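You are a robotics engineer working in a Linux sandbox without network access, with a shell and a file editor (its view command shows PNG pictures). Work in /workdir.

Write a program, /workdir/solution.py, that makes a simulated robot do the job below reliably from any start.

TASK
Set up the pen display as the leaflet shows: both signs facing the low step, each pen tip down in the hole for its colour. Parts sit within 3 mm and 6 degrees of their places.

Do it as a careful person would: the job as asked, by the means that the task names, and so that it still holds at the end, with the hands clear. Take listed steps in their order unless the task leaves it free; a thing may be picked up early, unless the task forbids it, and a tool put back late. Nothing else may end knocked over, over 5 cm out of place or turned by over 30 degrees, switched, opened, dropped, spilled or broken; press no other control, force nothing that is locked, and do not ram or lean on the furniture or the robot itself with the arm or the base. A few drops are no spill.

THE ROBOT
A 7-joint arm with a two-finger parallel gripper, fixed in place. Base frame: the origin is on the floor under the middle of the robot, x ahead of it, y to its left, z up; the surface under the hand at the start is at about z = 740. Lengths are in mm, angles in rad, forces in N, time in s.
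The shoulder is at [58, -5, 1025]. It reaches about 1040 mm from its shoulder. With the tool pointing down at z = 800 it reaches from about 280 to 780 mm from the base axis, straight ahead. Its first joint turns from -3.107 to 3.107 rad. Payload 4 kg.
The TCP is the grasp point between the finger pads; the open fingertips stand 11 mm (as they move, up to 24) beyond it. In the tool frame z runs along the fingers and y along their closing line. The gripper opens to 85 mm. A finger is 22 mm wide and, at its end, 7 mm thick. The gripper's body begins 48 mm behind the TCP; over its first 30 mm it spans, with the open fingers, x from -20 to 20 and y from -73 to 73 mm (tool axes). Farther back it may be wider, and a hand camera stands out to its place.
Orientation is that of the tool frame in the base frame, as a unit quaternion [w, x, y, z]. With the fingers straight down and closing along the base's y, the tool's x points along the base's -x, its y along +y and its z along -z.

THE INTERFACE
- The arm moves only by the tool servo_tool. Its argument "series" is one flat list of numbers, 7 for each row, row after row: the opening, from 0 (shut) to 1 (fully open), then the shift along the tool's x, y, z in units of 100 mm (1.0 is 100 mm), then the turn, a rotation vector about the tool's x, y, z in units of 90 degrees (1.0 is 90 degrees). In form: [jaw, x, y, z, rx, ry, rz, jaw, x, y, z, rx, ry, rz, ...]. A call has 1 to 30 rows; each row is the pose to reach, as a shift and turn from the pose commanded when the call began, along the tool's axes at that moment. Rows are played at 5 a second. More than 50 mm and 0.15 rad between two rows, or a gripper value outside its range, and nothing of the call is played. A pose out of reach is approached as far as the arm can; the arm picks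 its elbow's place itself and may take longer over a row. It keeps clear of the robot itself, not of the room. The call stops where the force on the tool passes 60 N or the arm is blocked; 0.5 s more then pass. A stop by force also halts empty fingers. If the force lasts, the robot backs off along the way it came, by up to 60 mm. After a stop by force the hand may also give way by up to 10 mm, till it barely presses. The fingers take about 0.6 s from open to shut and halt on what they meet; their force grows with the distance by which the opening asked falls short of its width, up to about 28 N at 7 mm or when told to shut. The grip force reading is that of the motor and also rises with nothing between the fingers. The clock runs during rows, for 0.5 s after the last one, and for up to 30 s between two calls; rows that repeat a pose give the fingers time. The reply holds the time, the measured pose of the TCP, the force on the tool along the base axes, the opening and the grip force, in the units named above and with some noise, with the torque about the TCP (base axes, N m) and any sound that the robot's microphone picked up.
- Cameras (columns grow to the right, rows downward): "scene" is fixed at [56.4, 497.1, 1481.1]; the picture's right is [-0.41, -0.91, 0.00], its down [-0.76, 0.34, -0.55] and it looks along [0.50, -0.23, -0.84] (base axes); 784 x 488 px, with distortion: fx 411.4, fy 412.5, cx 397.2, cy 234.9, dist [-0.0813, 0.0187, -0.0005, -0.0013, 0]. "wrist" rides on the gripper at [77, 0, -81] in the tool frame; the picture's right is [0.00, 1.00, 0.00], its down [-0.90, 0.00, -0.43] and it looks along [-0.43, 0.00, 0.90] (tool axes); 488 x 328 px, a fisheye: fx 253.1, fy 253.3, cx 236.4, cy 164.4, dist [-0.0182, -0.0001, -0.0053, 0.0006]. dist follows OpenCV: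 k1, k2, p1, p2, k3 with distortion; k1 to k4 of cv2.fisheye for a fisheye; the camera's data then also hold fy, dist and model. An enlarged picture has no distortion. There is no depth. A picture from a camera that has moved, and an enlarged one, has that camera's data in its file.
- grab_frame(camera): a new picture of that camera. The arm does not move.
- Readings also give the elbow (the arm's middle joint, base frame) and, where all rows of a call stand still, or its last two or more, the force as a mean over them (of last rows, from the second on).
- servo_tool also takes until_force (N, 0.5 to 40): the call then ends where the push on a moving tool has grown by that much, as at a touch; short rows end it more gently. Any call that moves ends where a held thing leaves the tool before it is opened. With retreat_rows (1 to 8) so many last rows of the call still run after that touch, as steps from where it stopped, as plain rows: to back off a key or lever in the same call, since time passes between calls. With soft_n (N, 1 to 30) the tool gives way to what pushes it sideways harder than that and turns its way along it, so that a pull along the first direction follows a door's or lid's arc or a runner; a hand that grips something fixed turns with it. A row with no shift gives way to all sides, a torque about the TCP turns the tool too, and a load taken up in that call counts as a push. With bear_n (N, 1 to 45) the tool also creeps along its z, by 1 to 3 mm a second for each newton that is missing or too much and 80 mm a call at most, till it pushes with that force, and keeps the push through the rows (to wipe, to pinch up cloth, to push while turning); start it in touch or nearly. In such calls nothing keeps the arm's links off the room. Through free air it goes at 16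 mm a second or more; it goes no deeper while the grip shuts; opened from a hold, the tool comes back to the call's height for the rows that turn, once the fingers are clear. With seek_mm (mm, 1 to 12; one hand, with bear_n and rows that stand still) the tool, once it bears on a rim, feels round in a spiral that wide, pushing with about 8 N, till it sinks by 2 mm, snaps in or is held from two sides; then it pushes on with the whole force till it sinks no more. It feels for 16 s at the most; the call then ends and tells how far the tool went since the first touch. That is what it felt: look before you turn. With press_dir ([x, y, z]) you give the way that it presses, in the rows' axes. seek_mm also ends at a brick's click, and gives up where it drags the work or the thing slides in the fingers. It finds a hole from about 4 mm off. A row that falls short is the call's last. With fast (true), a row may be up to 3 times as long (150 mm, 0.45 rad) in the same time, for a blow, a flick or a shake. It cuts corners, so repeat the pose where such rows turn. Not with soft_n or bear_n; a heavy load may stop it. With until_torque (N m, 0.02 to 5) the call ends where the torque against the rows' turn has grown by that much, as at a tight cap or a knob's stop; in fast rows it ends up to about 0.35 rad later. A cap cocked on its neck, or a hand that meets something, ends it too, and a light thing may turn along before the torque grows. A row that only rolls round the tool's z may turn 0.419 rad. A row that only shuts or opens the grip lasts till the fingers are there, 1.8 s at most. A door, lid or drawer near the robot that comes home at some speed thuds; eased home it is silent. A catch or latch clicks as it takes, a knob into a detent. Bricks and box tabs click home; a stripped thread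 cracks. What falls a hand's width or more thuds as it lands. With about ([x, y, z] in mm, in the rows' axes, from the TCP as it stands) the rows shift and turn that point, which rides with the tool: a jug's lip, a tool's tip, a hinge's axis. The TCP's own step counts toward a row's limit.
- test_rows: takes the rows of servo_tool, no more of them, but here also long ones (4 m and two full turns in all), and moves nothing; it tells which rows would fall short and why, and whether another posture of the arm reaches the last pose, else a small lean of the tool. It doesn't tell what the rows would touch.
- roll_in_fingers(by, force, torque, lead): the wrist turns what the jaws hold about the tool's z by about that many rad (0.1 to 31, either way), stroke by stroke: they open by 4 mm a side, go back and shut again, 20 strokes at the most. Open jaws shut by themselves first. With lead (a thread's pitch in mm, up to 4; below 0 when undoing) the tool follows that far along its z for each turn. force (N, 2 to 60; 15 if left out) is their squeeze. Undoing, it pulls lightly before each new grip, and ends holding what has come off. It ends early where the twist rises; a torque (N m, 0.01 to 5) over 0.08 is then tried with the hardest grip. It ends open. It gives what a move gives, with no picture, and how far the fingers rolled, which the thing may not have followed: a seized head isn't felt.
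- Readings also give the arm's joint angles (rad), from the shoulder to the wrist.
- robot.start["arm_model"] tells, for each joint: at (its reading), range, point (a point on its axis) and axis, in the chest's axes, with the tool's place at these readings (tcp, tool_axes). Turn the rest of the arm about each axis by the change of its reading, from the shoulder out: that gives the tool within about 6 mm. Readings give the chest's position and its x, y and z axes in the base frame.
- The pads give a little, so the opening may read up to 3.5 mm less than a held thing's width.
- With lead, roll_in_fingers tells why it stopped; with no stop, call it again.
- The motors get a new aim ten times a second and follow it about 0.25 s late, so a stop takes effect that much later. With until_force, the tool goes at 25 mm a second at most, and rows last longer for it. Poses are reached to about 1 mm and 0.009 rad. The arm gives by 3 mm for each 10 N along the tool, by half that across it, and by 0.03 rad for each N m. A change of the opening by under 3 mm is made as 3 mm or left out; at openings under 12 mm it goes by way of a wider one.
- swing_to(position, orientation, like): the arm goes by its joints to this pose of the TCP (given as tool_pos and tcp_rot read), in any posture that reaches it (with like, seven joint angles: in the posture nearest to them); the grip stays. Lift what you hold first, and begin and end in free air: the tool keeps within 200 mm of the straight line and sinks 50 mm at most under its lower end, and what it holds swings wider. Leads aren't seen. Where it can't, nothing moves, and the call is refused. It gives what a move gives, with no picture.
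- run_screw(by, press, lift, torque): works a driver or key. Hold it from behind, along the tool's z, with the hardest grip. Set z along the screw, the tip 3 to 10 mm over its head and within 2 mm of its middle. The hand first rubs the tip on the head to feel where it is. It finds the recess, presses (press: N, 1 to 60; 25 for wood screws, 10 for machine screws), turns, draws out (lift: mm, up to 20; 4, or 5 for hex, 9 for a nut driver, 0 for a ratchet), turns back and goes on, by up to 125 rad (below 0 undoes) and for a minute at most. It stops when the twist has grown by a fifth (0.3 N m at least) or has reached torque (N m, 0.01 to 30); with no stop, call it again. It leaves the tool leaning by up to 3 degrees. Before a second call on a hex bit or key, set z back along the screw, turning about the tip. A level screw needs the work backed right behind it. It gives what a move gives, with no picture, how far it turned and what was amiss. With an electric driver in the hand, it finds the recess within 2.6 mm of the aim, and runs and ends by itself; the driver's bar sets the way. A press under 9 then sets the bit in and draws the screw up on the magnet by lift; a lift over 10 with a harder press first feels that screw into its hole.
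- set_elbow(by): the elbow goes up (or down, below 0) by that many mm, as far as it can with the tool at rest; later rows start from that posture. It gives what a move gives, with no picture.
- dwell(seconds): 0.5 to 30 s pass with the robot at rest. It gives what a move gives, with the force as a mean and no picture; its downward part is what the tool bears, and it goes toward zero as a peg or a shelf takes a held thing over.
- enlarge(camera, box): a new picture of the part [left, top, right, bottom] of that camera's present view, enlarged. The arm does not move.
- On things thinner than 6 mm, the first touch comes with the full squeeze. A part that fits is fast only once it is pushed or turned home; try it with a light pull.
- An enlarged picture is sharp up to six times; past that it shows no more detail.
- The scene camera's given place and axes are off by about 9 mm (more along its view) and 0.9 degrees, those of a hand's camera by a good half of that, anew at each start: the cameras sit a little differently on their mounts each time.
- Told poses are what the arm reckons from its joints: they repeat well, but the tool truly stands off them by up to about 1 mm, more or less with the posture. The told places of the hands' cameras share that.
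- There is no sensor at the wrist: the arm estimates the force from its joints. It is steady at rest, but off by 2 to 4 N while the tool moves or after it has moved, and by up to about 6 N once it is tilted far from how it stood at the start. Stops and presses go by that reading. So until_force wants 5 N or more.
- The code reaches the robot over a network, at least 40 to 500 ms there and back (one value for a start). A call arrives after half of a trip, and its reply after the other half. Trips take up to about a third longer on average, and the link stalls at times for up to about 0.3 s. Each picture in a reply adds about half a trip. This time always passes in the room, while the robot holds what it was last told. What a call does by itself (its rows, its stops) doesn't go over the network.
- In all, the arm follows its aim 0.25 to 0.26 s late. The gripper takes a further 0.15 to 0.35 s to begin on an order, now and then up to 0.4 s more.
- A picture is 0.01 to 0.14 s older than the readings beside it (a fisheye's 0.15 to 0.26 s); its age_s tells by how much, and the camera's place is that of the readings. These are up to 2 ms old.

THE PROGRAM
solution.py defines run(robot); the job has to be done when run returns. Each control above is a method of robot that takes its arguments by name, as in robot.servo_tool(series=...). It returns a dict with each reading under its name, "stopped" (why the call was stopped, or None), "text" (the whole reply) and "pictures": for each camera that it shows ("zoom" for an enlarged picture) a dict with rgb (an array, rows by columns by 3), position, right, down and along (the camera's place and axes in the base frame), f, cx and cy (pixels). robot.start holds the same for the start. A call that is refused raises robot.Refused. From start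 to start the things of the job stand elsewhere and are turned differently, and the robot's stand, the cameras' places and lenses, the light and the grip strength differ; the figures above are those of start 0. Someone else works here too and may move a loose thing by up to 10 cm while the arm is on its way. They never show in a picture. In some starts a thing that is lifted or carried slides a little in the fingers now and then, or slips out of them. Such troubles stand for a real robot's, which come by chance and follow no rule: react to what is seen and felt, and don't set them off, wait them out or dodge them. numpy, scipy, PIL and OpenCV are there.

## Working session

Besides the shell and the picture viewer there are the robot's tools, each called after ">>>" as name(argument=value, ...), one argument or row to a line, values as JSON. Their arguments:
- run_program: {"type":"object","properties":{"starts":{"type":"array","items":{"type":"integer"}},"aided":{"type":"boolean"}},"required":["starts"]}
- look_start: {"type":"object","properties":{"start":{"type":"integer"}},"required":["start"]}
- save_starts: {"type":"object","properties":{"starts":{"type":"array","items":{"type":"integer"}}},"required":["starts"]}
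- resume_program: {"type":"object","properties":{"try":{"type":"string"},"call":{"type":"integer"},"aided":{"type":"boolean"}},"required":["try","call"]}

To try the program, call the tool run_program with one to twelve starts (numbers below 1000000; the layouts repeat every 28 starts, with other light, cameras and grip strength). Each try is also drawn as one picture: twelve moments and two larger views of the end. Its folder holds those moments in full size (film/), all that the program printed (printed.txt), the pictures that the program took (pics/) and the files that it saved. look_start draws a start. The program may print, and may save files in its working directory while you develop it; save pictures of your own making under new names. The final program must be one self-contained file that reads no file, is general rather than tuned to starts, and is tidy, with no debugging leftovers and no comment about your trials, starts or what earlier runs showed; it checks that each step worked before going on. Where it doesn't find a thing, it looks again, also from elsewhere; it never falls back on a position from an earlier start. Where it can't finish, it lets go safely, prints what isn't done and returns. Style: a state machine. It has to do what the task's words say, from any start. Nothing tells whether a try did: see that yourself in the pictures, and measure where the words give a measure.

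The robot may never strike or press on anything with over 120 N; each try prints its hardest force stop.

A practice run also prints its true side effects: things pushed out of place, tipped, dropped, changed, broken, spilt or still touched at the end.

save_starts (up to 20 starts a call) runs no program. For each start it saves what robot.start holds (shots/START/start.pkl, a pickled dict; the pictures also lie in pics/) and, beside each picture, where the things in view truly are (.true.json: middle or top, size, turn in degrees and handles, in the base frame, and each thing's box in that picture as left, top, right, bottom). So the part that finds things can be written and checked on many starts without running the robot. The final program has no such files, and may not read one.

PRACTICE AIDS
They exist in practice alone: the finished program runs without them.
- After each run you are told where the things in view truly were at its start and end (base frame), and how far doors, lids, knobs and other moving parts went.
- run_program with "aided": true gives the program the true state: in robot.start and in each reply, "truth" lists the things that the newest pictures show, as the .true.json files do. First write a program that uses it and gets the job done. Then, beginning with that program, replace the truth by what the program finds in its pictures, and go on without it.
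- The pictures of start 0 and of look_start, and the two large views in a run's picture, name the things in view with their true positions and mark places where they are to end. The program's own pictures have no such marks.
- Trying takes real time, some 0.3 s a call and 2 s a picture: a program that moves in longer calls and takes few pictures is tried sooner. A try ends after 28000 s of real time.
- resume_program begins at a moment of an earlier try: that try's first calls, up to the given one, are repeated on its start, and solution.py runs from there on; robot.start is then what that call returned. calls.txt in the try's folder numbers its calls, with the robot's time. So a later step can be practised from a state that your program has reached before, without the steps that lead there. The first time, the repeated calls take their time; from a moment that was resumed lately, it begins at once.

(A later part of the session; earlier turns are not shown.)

```bash
cd /workdir/dev && cat p1_geom.py p2_vision.py
```

```text
"""Assembles the pen display: sides, riser, rails, signs and pens, in the leaflet's order.

Every part is found by fitting its edge model to pictures of the hand camera.
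Lengths are in mm, angles in rad, poses are 4 x 4 matrices in the robot's base frame.
"""
from functools import lru_cache

import cv2
import numpy as np
from scipy.optimize import linear_sum_assignment
from scipy.spatial.transform import Rotation

TABLE_Z = 740.0
UP = np.array([0.0, 0.0, 1.0])


# ---------------------------------------------------------------- poses

def pose(p=(0, 0, 0), turn=(0, 0, 0)):
    T = np.eye(4)
    T[:3, :3] = Rotation.from_rotvec(np.asarray(turn, float)).as_matrix()
    T[:3, 3] = p
    return T


def shift(x=0.0, y=0.0, z=0.0):
    return pose((x, y, z))


def flat(x, y, z, yaw):
    return pose((x, y, z), (0, 0, yaw))


def inv(T):
    out = np.eye(4)
    out[:3, :3] = T[:3, :3].T
    out[:3, 3] = -T[:3, :3].T @ T[:3, 3]
    return out


def apply(T, points):
    return np.asarray(points, float) @ T[:3, :3].T + T[:3, 3]


def twist(T):
    """A pose as six numbers: its shift and its rotation vector."""
    return np.r_[T[:3, 3], Rotation.from_matrix(T[:3, :3]).as_rotvec()]


def untwist(d):
    return pose(d[:3], d[3:])


def turn_about(point, turn):
    return shift(*point) @ pose(turn=turn) @ shift(*-np.asarray(point, float))


def yaw_of(T):
    return np.arctan2(T[1, 0], T[0, 0])


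def wrap(angle):
    return (angle + np.pi) % (2 * np.pi) - np.pi


def angle_of(cosine):
    return np.arccos(min(max(cosine, -1.0), 1.0))


def unit(v):
    return v / (np.linalg.norm(v, axis=-1, keepdims=True) + 1e-12)


def main_direction(points):
    """The heading along which the points spread most, seen from above."""
    along = np.linalg.svd(points[:, :2] - points[:, :2].mean(0), full_matrices=False)[2][0]
    return np.arctan2(along[1], along[0])


def apart(A, B):
    """The distance and the angle between two poses."""
    d = twist(inv(A) @ B)
    return np.linalg.norm(d[:3]), np.linalg.norm(d[3:])


def hand_down(p, yaw, lean=0.0):
    """Fingers down at p with the camera's side toward yaw; lean tips the wrist toward the camera's side."""
    return flat(*p, yaw) @ pose(turn=(0, lean, 0)) @ pose(turn=(np.pi, 0, 0))


# ---------------------------------------------------------------- shapes

class Shape:
    """Edges to look for and boxes that hide what is behind them."""

    def __init__(self, edges, boxes, spacing=2.5):
        self.boxes = np.array(boxes, float).reshape(-1, 2, 3)
        self.low, self.high = self.boxes[:, 0].min(0), self.boxes[:, 1].max(0)
        self.middle = (self.low + self.high) / 2
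        self.edges, points, tangents = edges, [], []
        for a, b in np.array(edges, float):
            length = np.linalg.norm(b - a)
            n = max(3 if length > 3.5 else 1, int(length / spacing))
            along = 0.5 + (np.arange(n) - (n - 1) / 2) / n * max(0.6, 1 - 2 / length)
            points.append(a + along[:, None] * (b - a))
            tangents.append(np.tile((b - a) / length, (n, 1)))
        self.points, self.tangents = np.vstack(points), np.vstack(tangents)
        self.corners = np.array([[b[i, 0], b[j, 1], b[k, 2]] for b in self.boxes
                                 for i in (0, 1) for j in (0, 1) for k in (0, 1)])


def ray_hits(eye, points, boxes, margin):
    """Which rays from eye to the points pass through one of the boxes, grown by margin."""
    rays = points - eye
    rays = np.where(np.abs(rays) < 1e-9, 1e-9, rays)[:, None]
    a, b = (boxes[:, 0] - margin - eye) / rays, (boxes[:, 1] + margin - eye) / rays
    enter, leave = np.minimum(a, b).max(2), np.maximum(a, b).min(2)
    return ((enter < leave) & (enter < 1) & (leave > 0)).any(1)


def loop(points):
    return list(zip(points, points[1:] + points[:1]))


def rectangle(x, y, z, dx, dy):
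    return loop([(x + i * dx / 2, y + j * dy / 2, z) for i, j in ((-1, -1), (1, -1), (1, 1), (-1, 1))])


def circle(x, y, z, diameter):
    """Short tangents all round a circle."""
    r, edges = diameter / 2, []
    for a in np.arange(16) * np.pi / 8:
        c, s = np.cos(a), np.sin(a)
        edges.append(((x + r * c + s, y + r * s - c, z), (x + r * c - s, y + r * s + c, z)))
    return edges


def block(dx, dy, z0, z1, x=0.0, y=0.0):
    return [(x - dx / 2, y - dy / 2, z0), (x + dx / 2, y + dy / 2, z1)]


def block_edges(dx, dy, z0, z1, x=0.0, y=0.0):
    top, bottom = rectangle(x, y, z1, dx, dy), rectangle(x, y, z0, dx, dy)
    return top + bottom + [(a[0], b[0]) for a, b in zip(top, bottom)]


def plate_edges(profile, place, thickness):
    """Edges of a plate cut to a profile; place(u, v, w) gives the point at depth w."""
    faces = [[place(u, v, w) for u, v in profile] for w in (-thickness / 2, thickness / 2)]
    return loop(faces[0]) + loop(faces[1]) + list(zip(*faces))


def side_shape():
    profile = [(-40, -14), (40, -14), (40, 0), (68, 0), (68, 190), (61.4, 190), (59.4, 188), (59.4, 178),
               (54.6, 178), (54.6, 188), (52.6, 190), (46, 190), (46, 80), (32, 80), (32, 92), (16, 92), (16, 80),
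               (2, 80), (2, 48), (-14, 48), (-14, 60), (-30, 60), (-30, 48), (-43, 48), (-43, 26), (-49.6, 26),
               (-51.6, 24), (-51.6, 14), (-56.4, 14), (-56.4, 24), (-58.4, 26), (-66, 26), (-66, 0), (-40, 0)]
    spans = [(-40, 40, -14, 1), (-66, 68, 0, 14), (-66, -56.4, 0, 25), (-51.6, 68, 0, 25), (-43, 68, 0, 48),
             (-30, -14, 0, 60), (2, 68, 0, 80), (16, 32, 0, 92), (46, 68, 0, 178), (46, 54.6, 0, 189),
             (59.4, 68, 0, 189)]
    return Shape(plate_edges(profile, lambda u, v, w: (w, u, v), 6),
                 [[(-3, a, z0), (3, b, z1)] for a, b, z0, z1 in spans])


def sign_shape(height, notch):
    half = [(69.6, 0), (71.4, 1.8), (71.4, notch), (78.6, notch), (78.6, 1.8), (80.4, 0), (95, 0),
            (95, height - 4), (91, height)]
    profile = half + [(-u, v) for u, v in half[::-1]]
    return Shape(plate_edges(profile, lambda u, v, w: (u, w, v), 4),
                 [block(190, 4, notch, height - 4), block(182, 4, notch, height), block(142.8, 4, 0, height),
                  block(16.4, 4, 0, height - 4, x=86.8), block(16.4, 4, 0, height - 4, x=-86.8)])


def board(*fittings):
    blocks = [(230, 280, -18, 0), *fittings]
    return Shape([edge for sizes in blocks for edge in block_edges(*sizes)], [block(*sizes) for sizes in blocks], spacing=4)


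def joined(pieces):
    """One shape made of several, each given with its shift. Pens only hide things in it."""
    edges = [(np.add(a, at), np.add(b, at)) for shape, at in pieces if shape is not PEN for a, b in shape.edges]
    return Shape(edges, np.vstack([shape.boxes + at for shape, at in pieces]), spacing=4)


def holes(y, z, diameter):
    return [edge for x in (-40, 0, 40) for edge in circle(x, y, z, diameter)]


BASE = Shape(rectangle(0, 0, 0, 240, 160) + rectangle(-75, 0, 0, 6.5, 80.6) + rectangle(75, 0, 0, 6.5, 80.6)
             + rectangle(0, 24, 0, 120.8, 36.8) + holes(-22, 0, 10), [block(240, 160, -24, 0)])
SIDE = side_shape()
SIDE_STEPS = Shape([(a, b) for a, b in SIDE.edges if a[0] != b[0]], SIDE.boxes, spacing=1.2)
RISER = Shape(block_edges(120, 36, 0, 38) + holes(0, 38, 10), [block(120, 36, 0, 38)])
RAIL = Shape(block_edges(180, 36, 0, 8) + holes(0, 8, 13.5) + rectangle(-75, 0, 8, 7, 17) + rectangle(75, 0, 8, 7, 17),
             [block(180, 36, 0, 8)])
HEADER = sign_shape(50, 12)
PRICE = sign_shape(32, 10)
PEN = Shape(block_edges(11, 11, 0, 145), [block(7.7, 7.7, 14, 136), block(1, 1, 0, 145)])
PEN_COLOURED = (20, 134, 137, 137.1, 145), (5.5, 5.5, 4, 2.8, 2.5)
BOARD = board()
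PARTS_BOARD = board((7, 100, 0, 8, -61, -80), (7, 100, 0, 8, 61, -80))
PEN_BOARD = board((160, 28, 0, 40, 0, -100), (160, 28, 0, 40, 0, -40))


def finger_reach(width):
    """How far the fingertips stand beyond the TCP."""
    return 24.5 - 13 * (width / 85) ** 2


def hand_boxes(width):
    """Boxes round the hand in the tool frame, at this opening."""
    w, tip = width / 2, finger_reach(width)
    fingers = [(11, w, w + 9, tip - 8, tip), (11, w, w + 14, tip - 38, tip - 8),
               (19, max(w - 8, 1), min(w + 30, 73), tip - 55, tip - 38), (19, 1, min(w + 46, 73), -48, tip - 55)]
    boxes = [[(-x, min(s * a, s * b), z0), (x, max(s * a, s * b), z1)] for x, a, b, z0, z1 in fingers for s in (-1, 1)]
    links = [block(42, 2 * min(w + 53, 73), -58, -46), block(42, 2 * min(w + 62, 73), -85, -58)]
    return np.array(boxes + links + [block(76, 76, -300, -85), block(20, 36, -128, -85, x=-48)], float)


@lru_cache(maxsize=None)
def hand_points(width):
    """Points all over the hand and its cameras, in the tool frame."""
    cameras = [block(62, 30, -125, -80, x=69), block(34, 92, -175, -140, x=55)]
    return np.vstack([box_points(box) for box in list(hand_boxes(width)) + cameras])


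def box_points(box, spacing=7.0):
    """Points on the faces of a box."""
    low, high = np.asarray(box, float)
    ticks = [np.linspace(a, b, 2 + int((b - a) / spacing)) for a, b in zip(low, high)]
    points = np.stack(np.meshgrid(*ticks), -1).reshape(-1, 3)
    return points[((points == low) | (points == high)).any(1)]


# ---------------------------------------------------------------- vision

class View:
    """One picture with its lens. The camera stands at carrier @ mount."""

    def __init__(self, picture, carrier, mount, width=None):
        self.lens = picture
        self.rgb = np.asarray(picture["rgb"], np.float32)
        self.carrier, self.mount, self.width = carrier, mount, width
        self.soft = cv2.GaussianBlur(self.rgb, (0, 0), 0.8)
        self.valid = np.ones(self.rgb.shape[:2], np.uint8)
        if picture.get("model") == "fisheye":
            self.valid = (cv2.blur(self.rgb.max(2), (3, 3)) > 8).astype(np.uint8)
        self.valid = cv2.erode(self.valid, np.ones((7, 7), np.uint8), borderValue=0)
        self.corner = 0.5 if "model" in picture else 0.0
        self.fields = {}

    @property
    def camera(self):
        return self.carrier @ self.mount

    def project(self, points):
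        """Pixels of points given in the camera's frame."""
        lens, x, y, z = self.lens, points[..., 0], points[..., 1], points[..., 2]
        k = lens.get("dist", (0, 0, 0, 0))
        if lens.get("model") == "fisheye":
            r = np.hypot(x, y) + 1e-9
            t = np.minimum(np.arctan2(r, z), 1.4)
            t2 = t * t
            gain = t * (1 + t2 * (k[0] + t2 * (k[1] + t2 * (k[2] + t2 * k[3])))) / r
            x, y = x * gain, y * gain
        else:
            z = np.maximum(z, 1.0)
            x, y = x / z, y / z
            r2 = np.minimum(x * x + y * y, 3.0)
            gain = 1 + r2 * (k[0] + r2 * k[1])
            x, y = (x * gain + 2 * k[2] * x * y + k[3] * (r2 + 2 * x * x),
                    y * gain + 2 * k[3] * x * y + k[2] * (r2 + 2 * y * y))
        return np.stack([lens["cx"] + lens["f"] * x, lens["cy"] + lens.get("fy", lens["f"]) * y], -1) - self.corner

    def pixels(self, points):
        return self.project(apply(inv(self.camera), points))

    def inside(self, pixels):
        h, w = self.valid.shape
        return self.valid[np.clip(pixels[..., 1], 0, h - 1).astype(int), np.clip(pixels[..., 0], 0, w - 1).astype(int)] > 0

    def field(self, blur, hue=None):
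        """The picture's edges, or its likeness to a hue, blurred."""
        if (blur, hue) not in self.fields:
            sharp = edge_field(self.soft) * self.valid[..., None] if hue is None else likeness(self.soft, hue) * self.valid
            self.fields[blur, hue] = cv2.GaussianBlur(sharp, (0, 0), blur)
        return self.fields[blur, hue]

    def unhidden(self, points, others):
        """Which points are in the picture, with neither the hand nor one of the other solids in front."""
        free = self.inside(self.pixels(points))
        eye = self.camera[:3, 3]
        if self.width is not None:
            others = list(others) + [(hand_boxes(self.width)[:-2], self.carrier, 1.0)]
        for boxes, T, margin in others:
            back = inv(T)
            free[free] = ~ray_hits(apply(back, eye), apply(back, points[free]), boxes, margin)
        return free

    def top_down(self, z, centre, half, step):
        """The picture laid onto a level plane, and the points of that plane."""
        ticks = np.arange(-half, half + step / 2, step)
        x, y = np.meshgrid(centre[0] + ticks, centre[1] + ticks)
        points = np.stack([x, y, np.full_like(x, z)], -1)
        return lookup(self.soft, self.pixels(points)), points


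def lookup(image, pixels):
    """Interpolated values of an image at an array of pixels."""
    flat_pixels = pixels.reshape(-1, 2).astype(np.float32)
    count = len(flat_pixels)
    padded = np.zeros((-(-max(count, 1) // 1024) * 1024, 2), np.float32)
    padded[:count] = flat_pixels
    values = cv2.remap(image, padded.reshape(-1, 1024, 2), None, cv2.INTER_LINEAR, borderMode=cv2.BORDER_REPLICATE)
    return values.reshape(len(padded), -1)[:count].reshape(pixels.shape[:-1] + image.shape[2:])


def edge_field(image, floor=3.5):
    """Edge direction as a doubled angle; its length nears 1 on any clear edge."""
    gx = cv2.Sobel(image, cv2.CV_32F, 1, 0, scale=0.125)
    gy = cv2.Sobel(image, cv2.CV_32F, 0, 1, scale=0.125)
    xx, yy, xy = (gx * gx).sum(2), (gy * gy).sum(2), (gx * gy).sum(2)
    energy = xx + yy + 1e-6
    size = np.sqrt(energy)
    crest = size / (cv2.dilate(size, np.ones((5, 5), np.uint8)) + 1e-6)
    return np.stack([xx - yy, 2 * xy], -1) * (crest ** 2 / (energy + floor ** 2))[..., None]


def likeness(rgb, hue):
    """How well each colour agrees with a hue, from 0 to 1."""
    hues, saturation, value = cv2.cvtColor(rgb.reshape(-1, 1, 3) / 255, cv2.COLOR_RGB2HSV)[:, 0].T
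    gap = (hues - hue + 180) % 360 - 180
    return (np.exp(-(gap / 20) ** 2) * np.clip((saturation - 0.1) / 0.3, 0, 1) * (value > 0.1)).reshape(rgb.shape[:-1])


def visible_edges(shape, T, view, others):
    """The shape's edge points, with their directions, that the view should show."""
    eye = apply(inv(T), view.camera[:3, 3])
    points, tangents = shape.points, shape.tangents
    keep = np.linalg.norm(np.cross(unit(points - eye), tangents), axis=1) > 0.2
    keep &= ~ray_hits(eye, points, shape.boxes, -0.02)
    keep[keep] = view.unhidden(apply(T, points[keep]), others)
    return points[keep], tangents[keep]


def normals_in(view, to_camera, points, tangents):
    at = view.project(apply(to_camera, points))
    along = unit(view.project(apply(to_camera, points + 0.2 * tangents)) - at)
    return at, np.stack([-along[:, 1], along[:, 0]], -1)


def find_edges(view, at, normals, reach):
    """For each point, the distance along its normal to the likeliest edge within reach, and a weight for it."""
    steps = np.arange(-reach - 1.5, reach + 1.51, 0.5)
    along = np.stack([normals[:, 1], -normals[:, 0]], -1)
    line = at[:, None] + steps[None, :, None] * normals[:, None]
    profile = sum(lookup(view.soft, line + k * along[:, None]) for k in (-1.2, 0, 1.2)) / 3
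    slope = np.linalg.norm(profile[:, 2:] - profile[:, :-2], axis=2)
    before, here, after = slope[:, :-2], slope[:, 1:-1], slope[:, 2:]
    places = steps[2:-2]
    merit = np.where((here >= before) & (here > after) & (here > 2.0), np.sqrt(here), 0) * np.exp(-(places / reach) ** 2)
    rows, best = np.arange(len(at)), merit.argmax(1)
    before, here, after = before[rows, best], here[rows, best], after[rows, best]
    offset = places[best] + 0.25 * (before - after) / np.minimum(before - 2 * here + after, -1e-6)
    found = merit[rows, best] > 0
    return np.where(found, offset, 0), np.where(found, here ** 2 / (here ** 2 + 25), 0)


def edge_terms(shape, T, view, others, reach):
    """Edge distances in one view, their weights, and how they change with a twist of the shape."""
    points, tangents = visible_edges(shape, T, view, others)
    to_camera = inv(view.camera) @ T
    at, normals = normals_in(view, to_camera, points, tangents)
    offsets, weights = find_edges(view, at, normals, reach)
    gradient = np.stack([((view.project(apply(to_camera, points + 0.01 * axis)) - at) * normals).sum(1) / 0.01
                         for axis in np.eye(3)], -1)
    return offsets, weights, np.hstack([gradient, np.cross(points, gradient)]), points


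class Fit:
    """A fitted pose and the share of the expected edge points that were found. It is blind if too few were in view."""

    def __init__(self, T, share, expected):
        self.T, self.share, self.count, self.blind = T, float(share), round(share * expected), expected < 35

    def good(self, share=0.5, count=30):
        return self.share >= share and self.count >= count


def doubt(shifts, turns, frame=np.eye(4)):
    """Maps unit errors to twists of a shape that may shift and turn by so much along and about the frame's axes."""
    axes, spread = frame[:3, :3], np.zeros((6, 6))
    spread[:3, :3], spread[3:, 3:] = axes * shifts, axes * turns
    spread[:3, 3:] = np.cross(frame[:3, 3], spread[3:, 3:].T).T
    return spread


def refine(shape, T, views, others, spread, reaches=(4, 3, 2, 1.5, 1.5), prior=None):
    """Pulls the pose onto the edges. spread is the doubt about the prior pose."""
    prior = T if prior is None else prior
    stiffness = 4.0 * np.linalg.inv(spread @ spread.T)
    offsets = weights = np.zeros(0)
    for reach in reaches:
        terms = [edge_terms(shape, T, view, others, reach) for view in views]
        offsets, weights, slopes = (np.concatenate([t[k] for t in terms]) for k in range(3))
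        step, drift = np.zeros(6), twist(inv(prior) @ T)
        for scale in (reach, reach / 2, reach / 3, reach / 3):
            w = weights / (1 + ((offsets - slopes @ step) / scale) ** 2) ** 2
            step = np.linalg.solve((slopes.T * w) @ slopes + stiffness, (slopes.T * w) @ offsets - stiffness @ drift)
        offsets = offsets - slopes @ step
        T = T @ untwist(step)
    found = (np.abs(offsets) < 0.9) & (weights > 0.2)
    return Fit(T, found.mean() if len(found) else 0.0, len(found))


def scattered(view, T, twists, points):
    """The pixels of a shape's points at each of these twists from T."""
    to_camera = inv(view.camera) @ T
    turns = (to_camera[:3, :3] @ Rotation.from_rotvec(twists[:, 3:]).as_matrix()).transpose(0, 2, 1)
    return view.project(points @ turns + apply(to_camera, twists[:, :3])[:, None])


def edge_scores(shape, T, twists, view, others, blur):
    """How well the picture's edges agree with the shape at each of these twists from T."""
    points, tangents = visible_edges(shape, T, view, others)
    if len(points) < 8:
        return np.zeros(len(twists))
    stride = 1 + len(points) // 220
    points, tangents = points[::stride], tangents[::stride]
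    at = scattered(view, T, twists, points)
    along = unit(scattered(view, T, twists, points + 0.2 * tangents) - at)
    field = lookup(view.field(blur), at)
    tx, ty = along[..., 0], along[..., 1]
    return (field[..., 0] * (ty * ty - tx * tx) - field[..., 1] * 2 * tx * ty).mean(1)


def best_twists(score, spread, tries, caution=0.0):
    """Twists within the spread, best first by score(twists, blur). caution weighs against the larger ones."""
    rng, free = np.random.default_rng(0), spread.shape[1]
    cloud = rng.normal(size=(tries, free)) * rng.uniform(0.05, 1.3, (tries, 1))
    for blur, scatter in ((3.0, 0.2), (2.0, 0.07), (1.4, 0.025), (1.4, 0.0)):
        merit = score(cloud @ spread.T, blur)
        leaders = cloud[np.argsort(caution * abs(merit.max()) * np.linalg.norm(cloud, axis=1) - merit)[:40]]
        cloud = np.vstack([leaders, np.repeat(leaders, 15, 0) + rng.normal(size=(600, free)) * scatter])
    return leaders @ spread.T


def hunt(shape, T, views, others, spread, tries=1500):
    """The best fit among poses scattered round T by spread."""
    leaders = best_twists(lambda twists, blur: sum(edge_scores(shape, T, twists, view, others, blur) for view in views),
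                          spread, tries)
    fits = [refine(shape, T @ untwist(d), views, others, spread, prior=T) for d in (np.zeros(6), leaders[0], leaders[20])]
    return max(fits, key=lambda fit: fit.share * np.sqrt(fit.count))


def sweep(shape, T, view, others, half, yaws, keep=4):
    """Likely poses of a shape that lies like T, anywhere within half of T and turned by one of the yaws.

    Its edges along and across must both agree with the picture, so that one long line is not enough."""
    step = float(np.clip(np.linalg.norm(view.camera[:3, 3] - T[:3, 3]) / view.lens["f"], 1.0 + half / 300, 3.0))
    points, tangents = apply(T, shape.points) - T[:3, 3], shape.tangents @ T[:3, :3].T
    levels, counts = np.unique(np.round(points[np.abs(tangents[:, 2]) < 0.1, 2] + 0.01), return_counts=True)
    level = levels[np.argmax(counts + 0.01 * levels)]
    chosen = (np.abs(points[:, 2] - level) < 0.6) & (np.abs(tangents[:, 2]) < 0.1)
    points, angles = points[chosen, :2], np.arctan2(tangents[chosen, 1], tangents[chosen, 0]) + np.pi / 2
    across = (np.cos(2 * (angles - angles[0])) < 0).astype(int)
    radius = int(np.linalg.norm(points, axis=1).max() / step) + 2
    image, plane = view.top_down(T[2, 3] + level, T[:2, 3], half + radius * step, step)
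    seen = view.unhidden(plane.reshape(-1, 3), others).reshape(plane.shape[:2])
    field = cv2.GaussianBlur(edge_field(image) * seen[..., None], (0, 0), 1.2).astype(np.float32)
    best, best_yaw = None, None
    for yaw in yaws:
        c, s = np.cos(yaw), np.sin(yaw)
        cells = np.round(points @ np.array([[c, s], [-s, c]]) / step).astype(int) + radius
        stencils = np.zeros((2, 2 * radius + 1, 2 * radius + 1, 2), np.float32)
        np.add.at(stencils, (across, cells[:, 1], cells[:, 0]),
                  np.stack([np.cos(2 * (angles + yaw)), np.sin(2 * (angles + yaw))], -1))
        score = np.prod([np.maximum(cv2.matchTemplate(field, stencil, cv2.TM_CCORR), 0) for stencil in stencils], 0)
        if best is None:
            best, best_yaw = score, np.full(score.shape, yaw)
        best_yaw[score > best] = yaw
        best = np.maximum(best, score)
    poses = []
    for _ in range(keep):
        row, column = np.unravel_index(best.argmax(), best.shape)
        found = flat(0, 0, 0, best_yaw[row, column]) @ T
        found[:3, 3] = [*plane[row + radius, column + radius, :2], T[2, 3]]
        poses.append(found)
        cv2.circle(best, (int(column), int(row)), int(12 / step), -1e9, -1)
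    return poses
```

```bash
cd /workdir/dev && cat p3_arm.py p4_world.py
```

```text
# ---------------------------------------------------------------- arm and cameras

class Trouble(Exception):
    """A step did not work out."""


def reading_pose(reply):
    w, x, y, z = reply["tcp_rot"]
    return pose(reply["tool_pos"], Rotation.from_quat([x, y, z, w]).as_rotvec())


def camera_pose(picture):
    axes = np.array([picture["right"], picture["down"], picture["along"]], float).T
    return pose(picture["position"], Rotation.from_matrix(axes).as_rotvec())


class Arm:
    """Moves the tool to poses in the base frame. T is where it stands, aim where it would if nothing pushed it."""

    known = True

    def __init__(self, robot):
        self.robot = robot
        self.jaw = 1.0
        self.note(robot.start)
        self.aim = self.T
        model = robot.start["arm_model"]
        shoulder, elbow, wrist = (np.array(model["point"][k], float) for k in (1, 3, 5))
        self.shoulder = np.array([*model["point"][0][:2], shoulder[2]]) + robot.start["chest position"]
        self.wrist = np.array([0, 0, -np.linalg.norm(wrist - model["tcp"])])
        self.links = np.linalg.norm(elbow - shoulder), np.linalg.norm(wrist - elbow)
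        self.most_bend = model["range"][5][1] - 0.1

    def note(self, reply):
        self.reply = reply
        self.T = reading_pose(reply)
        self.width = float(reply["grip_width"])
        self.force = np.array(reply["force"], float)
        self.joints = np.array(reply["joint angles"], float)

    @property
    def holding(self):
        return self.jaw == 0 and self.width > 1.5 and "left the tool" not in str(self.reply["stopped"])

    def series(self, poses):
        back, rows = inv(self.aim), []
        for T in poses:
            d = twist(back @ T)
            rows += [self.jaw, *d[:3] / 100, *d[3:] / (np.pi / 2)]
        return [float(v) for v in rows]

    def play(self, poses, touching=False, **options):
        """Runs through the poses. Tells whether the last one was reached without a stop."""
        for k in range(0, len(poses), 20):
            part = poses[k:k + 20]
            self.note(self.robot.servo_tool(series=self.series(part), **options))
            stopped = bool(self.reply["stopped"])
            unfinished = k + 20 < len(poses)
            self.aim = part[-1] if (touching or unfinished) and not stopped else self.T
            if self.jaw == 0 and not self.holding:
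                self.jaw = 0.2
                raise Trouble("the fingers are empty")
            if stopped:
                return False
        return True

    def line(self, goal, step=25.0, start=None):
        start = self.aim if start is None else start
        turn = Rotation.from_matrix(goal[:3, :3] @ start[:3, :3].T).as_rotvec()
        way = goal[:3, 3] - start[:3, 3]
        n = int(max(1, np.ceil(np.linalg.norm(way) / step), np.ceil(np.linalg.norm(turn) / 0.135)))
        return [shift(*way * k / n) @ turn_about(start[:3, 3], turn * k / n) @ start for k in range(1, n + 1)]

    def move(self, goal, step=25.0, **options):
        return self.play(self.line(goal, step) + [goal], **options)

    def open_to(self, width, goal=None):
        self.jaw = float(np.clip(width / 85, 0, 1))
        self.play([self.aim if goal is None else goal] * 3, touching=True)

    def keep_elbow_up(self):
        if self.reply["elbow"][2] < self.shoulder[2] + 130 and self.stretch(self.T) < -60:
            log("  elbow", self.reply["elbow"], self.joints)  #dbg
            self.note(self.robot.set_elbow(by=300))
            self.aim = self.T
            log("  elbow", self.reply["elbow"], self.joints)  #dbg

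    @property
    def twisted(self):
        return self.joints[1] < -0.4 or abs(self.joints[2]) > 1.6

    def unwind(self):
        """Swings into the usual posture, with the hand high and pointing down."""
        out = unit((self.T[:3, 3] - self.shoulder) * (1, 1, 0))
        bearing = float(np.arctan2(out[1], out[0]))
        goal = hand_down([*(self.shoulder + 420 * out)[:2], TABLE_Z + 400], bearing)
        self.note(self.robot.swing_to(position=goal[:3, 3].tolist(), like=[bearing, 0.3, 0, 1.5, 0, 1.3, 0],
                                      orientation=np.roll(Rotation.from_matrix(goal[:3, :3]).as_quat(), 1).tolist()))
        self.aim = self.T
        log("  unwound", self.joints)  #dbg

    def roll_at(self, goal):
        """The wrist's roll at the goal, with the camera facing away from the robot as zero."""
        return wrap(yaw_of(goal) - np.arctan2(goal[1, 3], goal[0, 3]))

    def stretch(self, T):
        """How far out of easy reach T is: too far, too near or with the wrist bent too much. Below zero if it is within."""
        (upper, fore), way = self.links, apply(T, self.wrist) - self.shoulder
        far = np.linalg.norm(way)
        slope = np.arcsin(way[2] / far) - angle_of((far ** 2 + fore ** 2 - upper ** 2) / (2 * far * fore))
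        bend = angle_of(np.cos(slope) * unit(way[:2]) @ T[:2, 2] + np.sin(slope) * T[2, 2])
        near = max(265 - np.linalg.norm(way[:2]), 300 - far)
        return max(far - (upper + fore - 10), 4 * near, 600 * (bend - self.most_bend))

    def headroom(self, T, most):
        """How far the tool can rise from T, up to most."""
        return next((h - 2 for h in np.arange(2, most, 2) if self.stretch(shift(0, 0, h) @ T) > 0), most)

    def reachable(self, T, pivot=None):
        """T, tipped toward or away from the robot, about the pivot or the TCP, by as much as it takes to reach it."""
        pivot = T[:3, 3] if pivot is None else pivot
        axis = unit(np.cross(pivot - self.shoulder, UP))
        tipped = (turn_about(pivot, axis * lean) @ T for step in np.arange(0, 1.0, 0.02) for lean in (step, -step))
        return next((E for E in tipped if self.stretch(E) <= 0), T)

    def crossing(self, start, goal):
        """Poses on a way between two poses that keeps off the robot's stand and the wrist within its range."""
        sweep_angle = wrap(np.arctan2(goal[1, 3], goal[0, 3]) - np.arctan2(start[1, 3], start[0, 3]))
        roll = self.joints[6] + wrap(self.roll_at(start) - self.joints[6])
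        slack = np.clip(self.joints[6] - roll, -0.3, 0.3)
        spin = wrap(self.roll_at(goal) + slack) - slack - roll + sweep_angle
        if abs(spin) > 5.5 and abs(roll + wrap(spin) - sweep_angle) < np.pi + 0.15:
            spin = wrap(spin)
        tilt = twist(inv(flat(0, 0, 0, spin) @ start) @ goal)[3:]
        way = goal[:3, 3] - start[:3, 3]
        n = int(max(2, np.ceil(np.linalg.norm(way) / 29), np.ceil((abs(spin) + np.linalg.norm(tilt)) / 0.13)))
        least = min(300, *(np.linalg.norm(E[:2, 3] - self.shoulder[:2]) for E in (start, goal)))
        poses = []
        for s in np.arange(n + 1) / n:
            T = flat(0, 0, 0, spin * s) @ start @ pose(turn=tilt * s)
            T[:3, 3] = start[:3, 3] + way * s
            out = T[:2, 3] - self.shoulder[:2]
            T[:2, 3] = self.shoulder[:2] + unit(out) * max(np.linalg.norm(out), least)
            poses.append(T)
        return poses

    def through(self, poses, step=30.0):
        """The poses with so many between them that no row is too long."""
        rows, last = [], self.aim
        for T in poses:
            rows += self.line(T, step, last)
            last = T
        return rows


class Eyes:
    """Takes pictures, without their colour cast, and keeps the hand camera's true place on the hand."""

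    def __init__(self, robot, arm):
        self.robot, self.arm = robot, arm
        first = robot.start["pictures"]["wrist"]
        self.told_mount = inv(arm.T) @ camera_pose(first)
        self.mount = self.told_mount
        colours = np.reshape(first["rgb"], (-1, 3)).astype(float)
        self.white = np.sqrt(3) * np.median(unit(colours[colours.sum(1) >= np.median(colours.sum(1))]), 0)
        self.lens = self.hand_view(first)

    def hand_view(self, picture):
        balanced = dict(picture, rgb=picture["rgb"] / self.white)
        return View(balanced, camera_pose(picture) @ inv(self.told_mount), self.mount, self.arm.width)

    def wide(self):
        return self.hand_view(self.robot.grab_frame(camera="wrist")["pictures"]["wrist"])

    def close(self, shape, T, others, margin=10):
        """An enlarged picture of the hand camera that holds what it can see of the shape."""
        self.lens.carrier, self.lens.mount, self.lens.width = self.arm.T, self.mount, self.arm.width
        points, _ = visible_edges(shape, T, self.lens, others)
        if not len(points):
            return self.wide()
        pixels = self.lens.pixels(apply(T, points))
        size = np.array(self.lens.valid.shape[::-1], float)
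        low, high = np.clip(pixels.min(0) - margin, 0, size), np.clip(pixels.max(0) + margin, 0, size)
        half = np.clip((high - low) / 2, 45, 160)
        middle = np.clip((low + high) / 2, half, size - half)
        box = [float(v) for v in (*(middle - half), *(middle + half))]
        return self.hand_view(self.robot.enlarge(camera="wrist", box=box)["pictures"]["zoom"])


def calibrate(views, poses, mount):
    """The hand camera's mount and the base's pose that agree best with all views of the base.

    poses holds the base as fitted to each view alone."""
    readings = []
    for view, T in zip(views, poses):
        offsets, weights, _, points = edge_terms(BASE, T, view, [], 1.5)
        at, normals = normals_in(view, inv(view.camera) @ T, *visible_edges(BASE, T, view, []))
        readings.append((view, points, at + offsets[:, None] * normals, normals, weights))
    start = flat(*np.mean([T[:2, 3] for T in poses], 0), TABLE_Z + 24, yaw_of(poses[0]))
    weights = np.concatenate([r[4] for r in readings])
    spread = np.array([5, 5, 5, 0.012, 0.012, 0.012, 20, 20, 0.15, 1e-4, 1e-4, 0.1])

    def misses(x):
        base, eye = start @ untwist(x[6:]), mount @ untwist(x[:6])
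        return np.concatenate([((view.project(apply(inv(view.carrier @ eye) @ base, points)) - seen) * normals).sum(1)
                               for view, points, seen, normals, _ in readings])

    x = np.zeros(12)
    for scale in (100, 10, 3, 1.5, 1, 1, 1):
        miss = misses(x)
        slopes = np.stack([(misses(x + 1e-5 * axis) - miss) / 1e-5 for axis in np.eye(12)], -1)
        w = 0.1 * weights / (1 + (miss / scale) ** 2)
        x -= np.linalg.solve((slopes.T * w) @ slopes + np.diag(spread ** -2.0), (slopes.T * w) @ miss + x / spread ** 2)
    return mount @ untwist(x[:6]), start @ untwist(x[6:]), float(np.percentile(np.abs(misses(x)[weights > 0.2]), 85))



# ---------------------------------------------------------------- the things on the table

class Thing:
    """Something with a shape. Its pose is local, in the frame of the holder that it rests on, if it has one."""

    def __init__(self, name, shape):
        self.name, self.shape, self.holder, self.local = name, shape, None, None

    @property
    def known(self):
        return self.local is not None and (self.holder is None or self.holder.known)

    @property
    def T(self):
        return self.local if self.holder is None else self.holder.T @ self.local

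    @property
    def centre(self):
        return apply(self.T, self.shape.middle)

    def set(self, T):
        self.local = T if self.holder is None else inv(self.holder.T) @ T


class Holder(Thing):
    """The base or a board: it lies level on the table, with its top at this height."""

    def __init__(self, name, shape, outline, height):
        super().__init__(name, shape)
        self.outline, self.height = outline, height

    def set(self, T):
        self.local = flat(T[0, 3], T[1, 3], np.clip(T[2, 3], self.height - 1.5, self.height + 1.5), yaw_of(T))


class Seat:
    """A place for a part on a holder.

    Heights count from the seated part: it first touches at sink and is surely in below caught. The hand aims
    for drop, with the part's top tipped toward the front by tilt."""

    def __init__(self, holder, local, sink=0.0, caught=4.0, drop=-1.5, tilt=0.0):
        self.holder, self.local = holder, local
        self.sink, self.caught, self.drop, self.tilt = sink, caught, drop, tilt

    @property
    def T(self):
        return self.holder.T @ self.local


class Part(Thing):
    """A piece of the display, due at this step. seat is its place on the base; place is the seat that it now sits in."""

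    def __init__(self, name, step, kind, place, seat, hue=None):
        super().__init__(name, kind.shape)
        self.step, self.kind, self.seat, self.hue = step, kind, seat, hue
        self.place = self.last_pose = None
        self.troubles, self.failed_grasps = 0, []
        if place:
            self.sit(place, place.local)

    @property
    def done(self):
        return self.place is self.seat

    def sit(self, place, local):
        self.place, self.holder, self.local = place, place.holder, local

    def rest_on(self, holder, T):
        self.place, self.holder = None, holder
        self.set(T)

    def lose(self):
        if self.known:
            self.last_pose = self.T
        self.place = self.holder = self.local = None


class Grasp:
    """The tool's pose in the part's frame, the part's width there and the gaps for taking it and for letting go.

    For a shallow grasp the fingertips must be right down on what the part lies on."""

    def __init__(self, T, widths, cost=0.0, shallow=False):
        self.T, self.widths, self.cost, self.shallow = T, widths, cost, shallow
        self.width, self.opening, self.parting = widths


class Kind:
    """How a sort of part is handled.

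    play is the doubt about it in its seat; spins are the turns about its upright axis that leave it the same;
    lies are the turns from upright to the ways it can lie on the table; a fit with a share of clear_fit leaves no doubt."""

    def __init__(self, shape, grasps, play, spins, lies, clear_fit=0.78):
        self.shape, self.grasps, self.play, self.spins, self.lies = shape, grasps, play, spins, lies
        self.clear_fit = clear_fit
        self.points = np.vstack([box_points(box) for box in shape.boxes])
        self.balance = np.unique(np.round(self.points / 7), axis=0).mean(0) * 7

    def alike(self, A, B):
        """Whether the part takes up much the same room at both poses."""
        a, b = apply(A, self.points[::9]), apply(B, self.points)
        return np.linalg.norm(a[:, None] - b, axis=2).min(1).max() < 9

    def miss(self, A, B):
        """How far the part's middle is at B from where it is at A, as a share of what a seat allows, and the angle between."""
        step = inv(A) @ B
        way = apply(step, self.shape.middle) - self.shape.middle
        if self.shape is PEN:
            return np.linalg.norm(way / (6, 6, 12)), angle_of(step[2, 2])
        return np.linalg.norm(way) / 2.6, apart(A, B)[1]

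    def lying(self, lie, x, y, z, yaw=0.0):
        """Its pose when it lies in this way on a surface at height z, with its centre of mass over x, y."""
        T = pose(turn=lie) @ shift(*-self.balance)
        return flat(x, y, z - apply(T, self.shape.points)[:, 2].min(), yaw) @ T

    def upper_face(self, T):
        """A frame on top of the lying part, over its centre of mass, with x along its length and z out of it."""
        along = T[:3, np.argmax(self.shape.high - self.shape.low)]
        up = UP if self.shape is PEN else T[:3, np.argmax(np.abs(T[2, :3]))]
        across = unit(np.cross(up * np.sign(up[2]), along))
        frame = shift(*apply(T, self.balance))
        frame[:3, :3] = np.stack([along, across, np.cross(along, across)], -1)
        return frame @ shift(0, 0, 5.5 if self.shape is PEN else apply(inv(frame) @ T, self.points)[:, 2].max())


def both_ends(x, z, widths, lean=0.0, cost=0.0):
    """Grasps across a long part with the camera toward either end."""
    return [Grasp(flat(0, 0, 0, yaw) @ hand_down((x, 0, z), 0, lean), widths, cost) for yaw in HALF_TURNS]


def lying_grasps(frames, widths, thickness):
    """Grasps with the fingertips on a part that lies down; the slanted ones can stand it up.

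    In each frame x points up from the lying part and z toward the end that will be on top."""
    grasps, reach = [], finger_reach(widths[0])
    for slant in (0.65, 0.92, np.pi / 2, 2.0, 2.25):
        for camera, sign in ((0, 1), (np.pi, -1)):
            hand = hand_down((0, 0, 0), camera, sign * slant) @ shift(0, 0, 6 - reach)
            lowest = apply(hand, [(11, 0, reach), (-11, 0, reach)])[:, 0].min()
            grasps += [Grasp(frame @ shift(0.5 - thickness / 2 - lowest) @ hand, widths, 14, thickness < 8)
                       for frame in frames]
    return grasps


def side_grasps():
    """Best is the grasp over the centre of mass, leaning away from the post; the others need less reach."""
    places = [(16, 72, 0.4, 0), (16, 72, 0.52, 2)] + [(-22, z, lean, 5 + 10 * lean + (z - 42) / 20)
                                                      for lean in (0, 0.12, 0.24, 0.36, 0.48) for z in (42, 60)]
    return ([Grasp(hand_down((0, y, z), -np.pi / 2, lean), (6, 22, 20), cost) for y, z, lean, cost in places]
            + lying_grasps([flat(0, 57, z, yaw) for z in (112, 160) for yaw in HALF_TURNS], (22, 34, 32), 6))


def rail_grasps():
    """Best is the deep grasp; the others need less room."""
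    places = [(-6, 15.8, 45, 0), (-6, 21.5, 46, 3), (-6, 21.5, 42, 4), (-30, 21.5, 42, 6), (30, 21.5, 42, 6)]
    return [grasp for x, z, opening, cost in places for grasp in both_ends(x, z, (36, opening, min(opening, 44)), 0, cost)]


def sign_grasps(height, z, widths):
    frames = [flat(0, 0, height / 2, yaw) @ pose(turn=(0, np.pi / 2, 0)) @ flat(0, 0, 0, face)
              for yaw in HALF_TURNS for face in (np.pi / 2, -np.pi / 2)]
    return ([grasp for x in (4, 30, 55) for lean in (0, 0.2, -0.2, 0.4, -0.4, 0.6, -0.6)
             for grasp in both_ends(x, z + 8 * abs(lean), widths, lean, x / 20 + 5 * abs(lean))]
            + lying_grasps(frames, (height, height + 10, height + 8), 4))


HALF_TURNS, QUARTER_TURNS, EIGHTH_TURNS = (np.arange(n) * 2 * np.pi / n for n in (2, 4, 8))
UPRIGHT, X_UP, X_DOWN = (0, 0, 0), (0, -np.pi / 2, 0), (0, np.pi / 2, 0)
Y_UP, Y_DOWN = (np.pi / 2, 0, 0), (-np.pi / 2, 0, 0)
SIGN_PLAY = doubt([1.5, 1.5, 0.7], [0.03, 0.003, 0.008])

SIDES = Kind(SIDE, side_grasps(), doubt([1.5, 1.5, 0.7], [0.004, 0.012, 0.01]), [0], [X_UP, X_DOWN])
RISERS = Kind(RISER, both_ends(-6, 30, (36, 52, 44)) + both_ends(-6, 42, (36, 48, 44), 0, 3) + both_ends(-6, 50, (36, 43, 44), 0, 6),
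              doubt([2, 2, 1], [0.01, 0.01, 0.02]), HALF_TURNS, [UPRIGHT], 0.65)
RAILS = Kind(RAIL, rail_grasps(), doubt([2, 2, 0.7], [0.005, 0.005, 0.02]), HALF_TURNS, [UPRIGHT])
PRICES = Kind(PRICE, sign_grasps(32, 36, (4, 20, 8)), SIGN_PLAY, [0], [Y_UP, Y_DOWN])
HEADERS = Kind(HEADER, sign_grasps(50, 41, (4, 20, 18)), SIGN_PLAY, [0], [Y_UP, Y_DOWN])
PENS = Kind(PEN, [Grasp(hand_down((0, 0, 134), yaw), (11, 28, 19)) for yaw in QUARTER_TURNS]
            + lying_grasps([shift(0, 0, z) for z in (30, 60, 90, 122)], (11, 24, 19), 11),
            doubt([1, 1, 1], [0.02, 0.02, 1e-4], shift(0, 0, 40)), QUARTER_TURNS, [X_UP])
STAND = (SIDES, RISERS, RAILS)

SIDE_HUE, RISER_HUE, PRICE_HUE = 39, 182, 51

# The leaflet's pens, back row first, with their hue in degrees and their seats.
PEN_SEATS = [("green", 147, (-40, 24, 25.5)), ("blue", 220, (0, 24, 25.5)), ("purple", 263, (40, 24, 25.5)),
             ("red", 354, (-40, -22, -6.5)), ("gold", 39, (0, -22, -6.5)), ("pink", 330, (40, -22, -6.5))]


class World:
    """What is known of the table's things. The parts are listed in the leaflet's order.

    rests are the boards' seats for each kind; spots are where a part can be laid down or stood on end for a new grasp."""

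    def __init__(self, hand):
        self.hand = hand
        base = self.base = Holder("base", BASE, BASE, TABLE_Z + 24)
        parts_board = self.parts_board = Holder("parts board", PARTS_BOARD, BOARD, TABLE_Z + 18)
        pen_board = self.pen_board = Holder("pen board", PEN_BOARD, BOARD, TABLE_Z + 18)
        self.holders = [base, pen_board, parts_board]
        side_slots = [Seat(parts_board, shift(x, 55, 0), 14) for x in (0, -75)]
        rail_rests = [Seat(parts_board, shift(0, y, 8), 2) for y in (-109, -52)]
        sign_slots = [Seat(pen_board, shift(0, y, -8), 8, 5.5) for y in (40, 105)]
        sockets = [Seat(pen_board, shift(x, y, 0), 40, 25, drop=2) for y in (-100, -40) for x in (-60, 0, 60)]
        self.rests = {SIDES: side_slots, RISERS: [], RAILS: rail_rests, PRICES: sign_slots, HEADERS: sign_slots,
                      PENS: sockets}
        self.spots = {kind: [Seat(holder, kind.lying(lie, x, y, 0, yaw)) for lie in kind.lies for yaw in yaws]
                      for kind, holder, x, y, yaws in ((SIDES, base, 30, 0, EIGHTH_TURNS),
                                                       (RISERS, parts_board, 0, 62, ()), (RAILS, parts_board, 0, 62, ()),
                                                       (PRICES, parts_board, 0, 62, EIGHTH_TURNS),
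                                                       (HEADERS, parts_board, 0, 62, EIGHTH_TURNS),
                                                       (PENS, parts_board, 0, 55, QUARTER_TURNS[1::2]))}
        for kind in (PRICES, HEADERS):
            self.spots[kind] += [Seat(parts_board, kind.lying(end, 0, 55, -14, yaw), 14, 8)
                                 for end in (X_UP, X_DOWN) for yaw in QUARTER_TURNS[1::2]]
        self.riser = Part("riser", 2, RISERS, None, Seat(base, shift(0, 24, -6), 6, 2.5), RISER_HUE)
        self.signs = [Part("price sign", 5, PRICES, sign_slots[0], Seat(base, shift(0, -54, 4), 22, 10.5, 4, 0.07), PRICE_HUE),
                      Part("header sign", 5, HEADERS, sign_slots[1], Seat(base, shift(0, 57, 164), 26, 9.5))]
        self.pens = [Part(f"{colour} pen", 6, PENS, socket, Seat(base, shift(*at), 63, 45, 2), hue)
                     for (colour, hue, at), socket in zip(PEN_SEATS, sockets)]
        self.parts = [Part("left side", 1, SIDES, side_slots[0], Seat(base, shift(-75, 0, 0), 14), SIDE_HUE),
                      Part("right side", 1, SIDES, side_slots[1], Seat(base, shift(75, 0, 0), 14), SIDE_HUE),
                      self.riser,
                      Part("low rail", 3, RAILS, rail_rests[0], Seat(base, shift(0, -22, 48), 12)),
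                      Part("high rail", 4, RAILS, rail_rests[1], Seat(base, shift(0, 24, 80), 12)),
                      *self.signs, *self.pens]

    def free(self, seats):
        return [seat for seat in seats if all(part.place is not seat for part in self.parts)]

    def seats_for(self, part):
        """The free seats on the boards and the base that the part would fit."""
        return self.free(self.rests[part.kind] + [other.seat for other in self.parts if other.kind is part.kind])

    def stopovers(self, part):
        """The rests and spots that have room for the part."""
        return [seat for seat in self.free(self.rests[part.kind]) + self.spots[part.kind]
                if self.gap(apply(seat.T, part.kind.points), part, seat.holder) > 3]

    def dressed(self, holder):
        """The holder with the parts in its seats as one shape, and what else may hide it."""
        load = [part for part in self.parts if part.holder is holder and part.place]
        shape = joined([(holder.shape, (0, 0, 0))] + [(part.shape, part.place.local[:3, 3]) for part in load])
        return shape, self.solids(holder, *load)

    def standing(self, *left_out):
        return [t for t in self.holders + self.parts if t.known and t not in left_out and t.holder is not self.hand]

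    def solids(self, *left_out):
        """What may hide edges in a picture."""
        things = [t for t in self.holders + self.parts if t.known and t not in left_out]
        return [(t.shape.boxes, t.T, -0.3 if t in self.holders else 2.2 if t.shape is PEN else 0.6) for t in things]

    def gap(self, points, *left_out, most=30.0):
        """The least distance of the points from the table and the things on it, up to most; below zero inside of one."""
        columns = np.ascontiguousarray(points.T)
        least = min(most, columns[2].min() - TABLE_Z)
        for thing in self.standing(*left_out):
            T, boxes, margin = thing.T, thing.shape.boxes, 1.5 * max(least, 0) + 3
            corners = apply(T, thing.shape.corners)
            near = ((columns > corners.min(0)[:, None] - margin) & (columns < corners.max(0)[:, None] + margin)).all(0)
            if near.any():
                local = apply(inv(T), points[near]).T
                outside = np.maximum(boxes[:, 0, :, None] - local, local - boxes[:, 1, :, None]).max(1)
                least = min(least, outside.min() - 1.6 * (thing.shape is PEN))
        return least

    def can_be_at(self, part, T):
        """Whether the part can be at T: in or at one of its seats, or not sunk into the table or a holder."""
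        seats = self.seats_for(part) + [spot for spot in self.spots[part.kind] if spot.sink]
        return (any(apart(seat.T, T)[0] < 35 and seat.T[:3, 2] @ T[:3, 2] > 0.7 for seat in seats)
                or self.gap(apply(T, part.kind.points), *self.parts) > -3.5)

    def rested(self, part, T):
        """T made level and set onto the table or a holder, if the part is so near to lying there."""
        points = part.kind.points
        for lie in part.kind.lies:
            up = T[:3, :3] @ pose(turn=lie)[2, :3]
            if up[2] > np.cos(0.045):
                level = turn_about(apply(T, part.kind.balance), np.cross(up, UP)) @ T
                clearance = self.gap(apply(level, points) + 6 * UP, *self.parts) - 6 - 1.65 * (part.kind is PENS)
                if abs(clearance) < 4:
                    return shift(0, 0, -clearance) @ level
        return T

    def fallen(self, part, T):
        """Where the part would meet something if it fell from T without turning."""
        points = apply(T, part.kind.points)
        return shift(0, 0, -next(h for h in range(0, 1500, 2) if self.gap(points - h * UP, part) < 1)) @ T

    def lift_to_free(self, part, T):
        """How far the part must rise from T to be free of what it sits in or on."""
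        points = apply(T, part.kind.points)
        return 5 + next((h for h in range(6, 76, 2) if self.gap(points + h * UP, part) > 1.5), 76)

    def lift_needed(self, points, margin=25.0):
        """How far the points must rise to pass over everything."""
        lift = TABLE_Z + 75 - points[:, 2].min()
        for thing in self.standing():
            level = flat(*thing.T[:3, 3], yaw_of(thing.T))
            local = apply(inv(level), points)
            corners = apply(inv(level) @ thing.T, thing.shape.corners).reshape(-1, 8, 3)
            for low, high in zip(corners.min(1), corners.max(1)):
                over = ((local[:, :2] > low[:2] - margin) & (local[:, :2] < high[:2] + margin)).all(1)
                if over.any():
                    lift = max(lift, high[2] + 18 - local[over, 2].min())
        return lift
```

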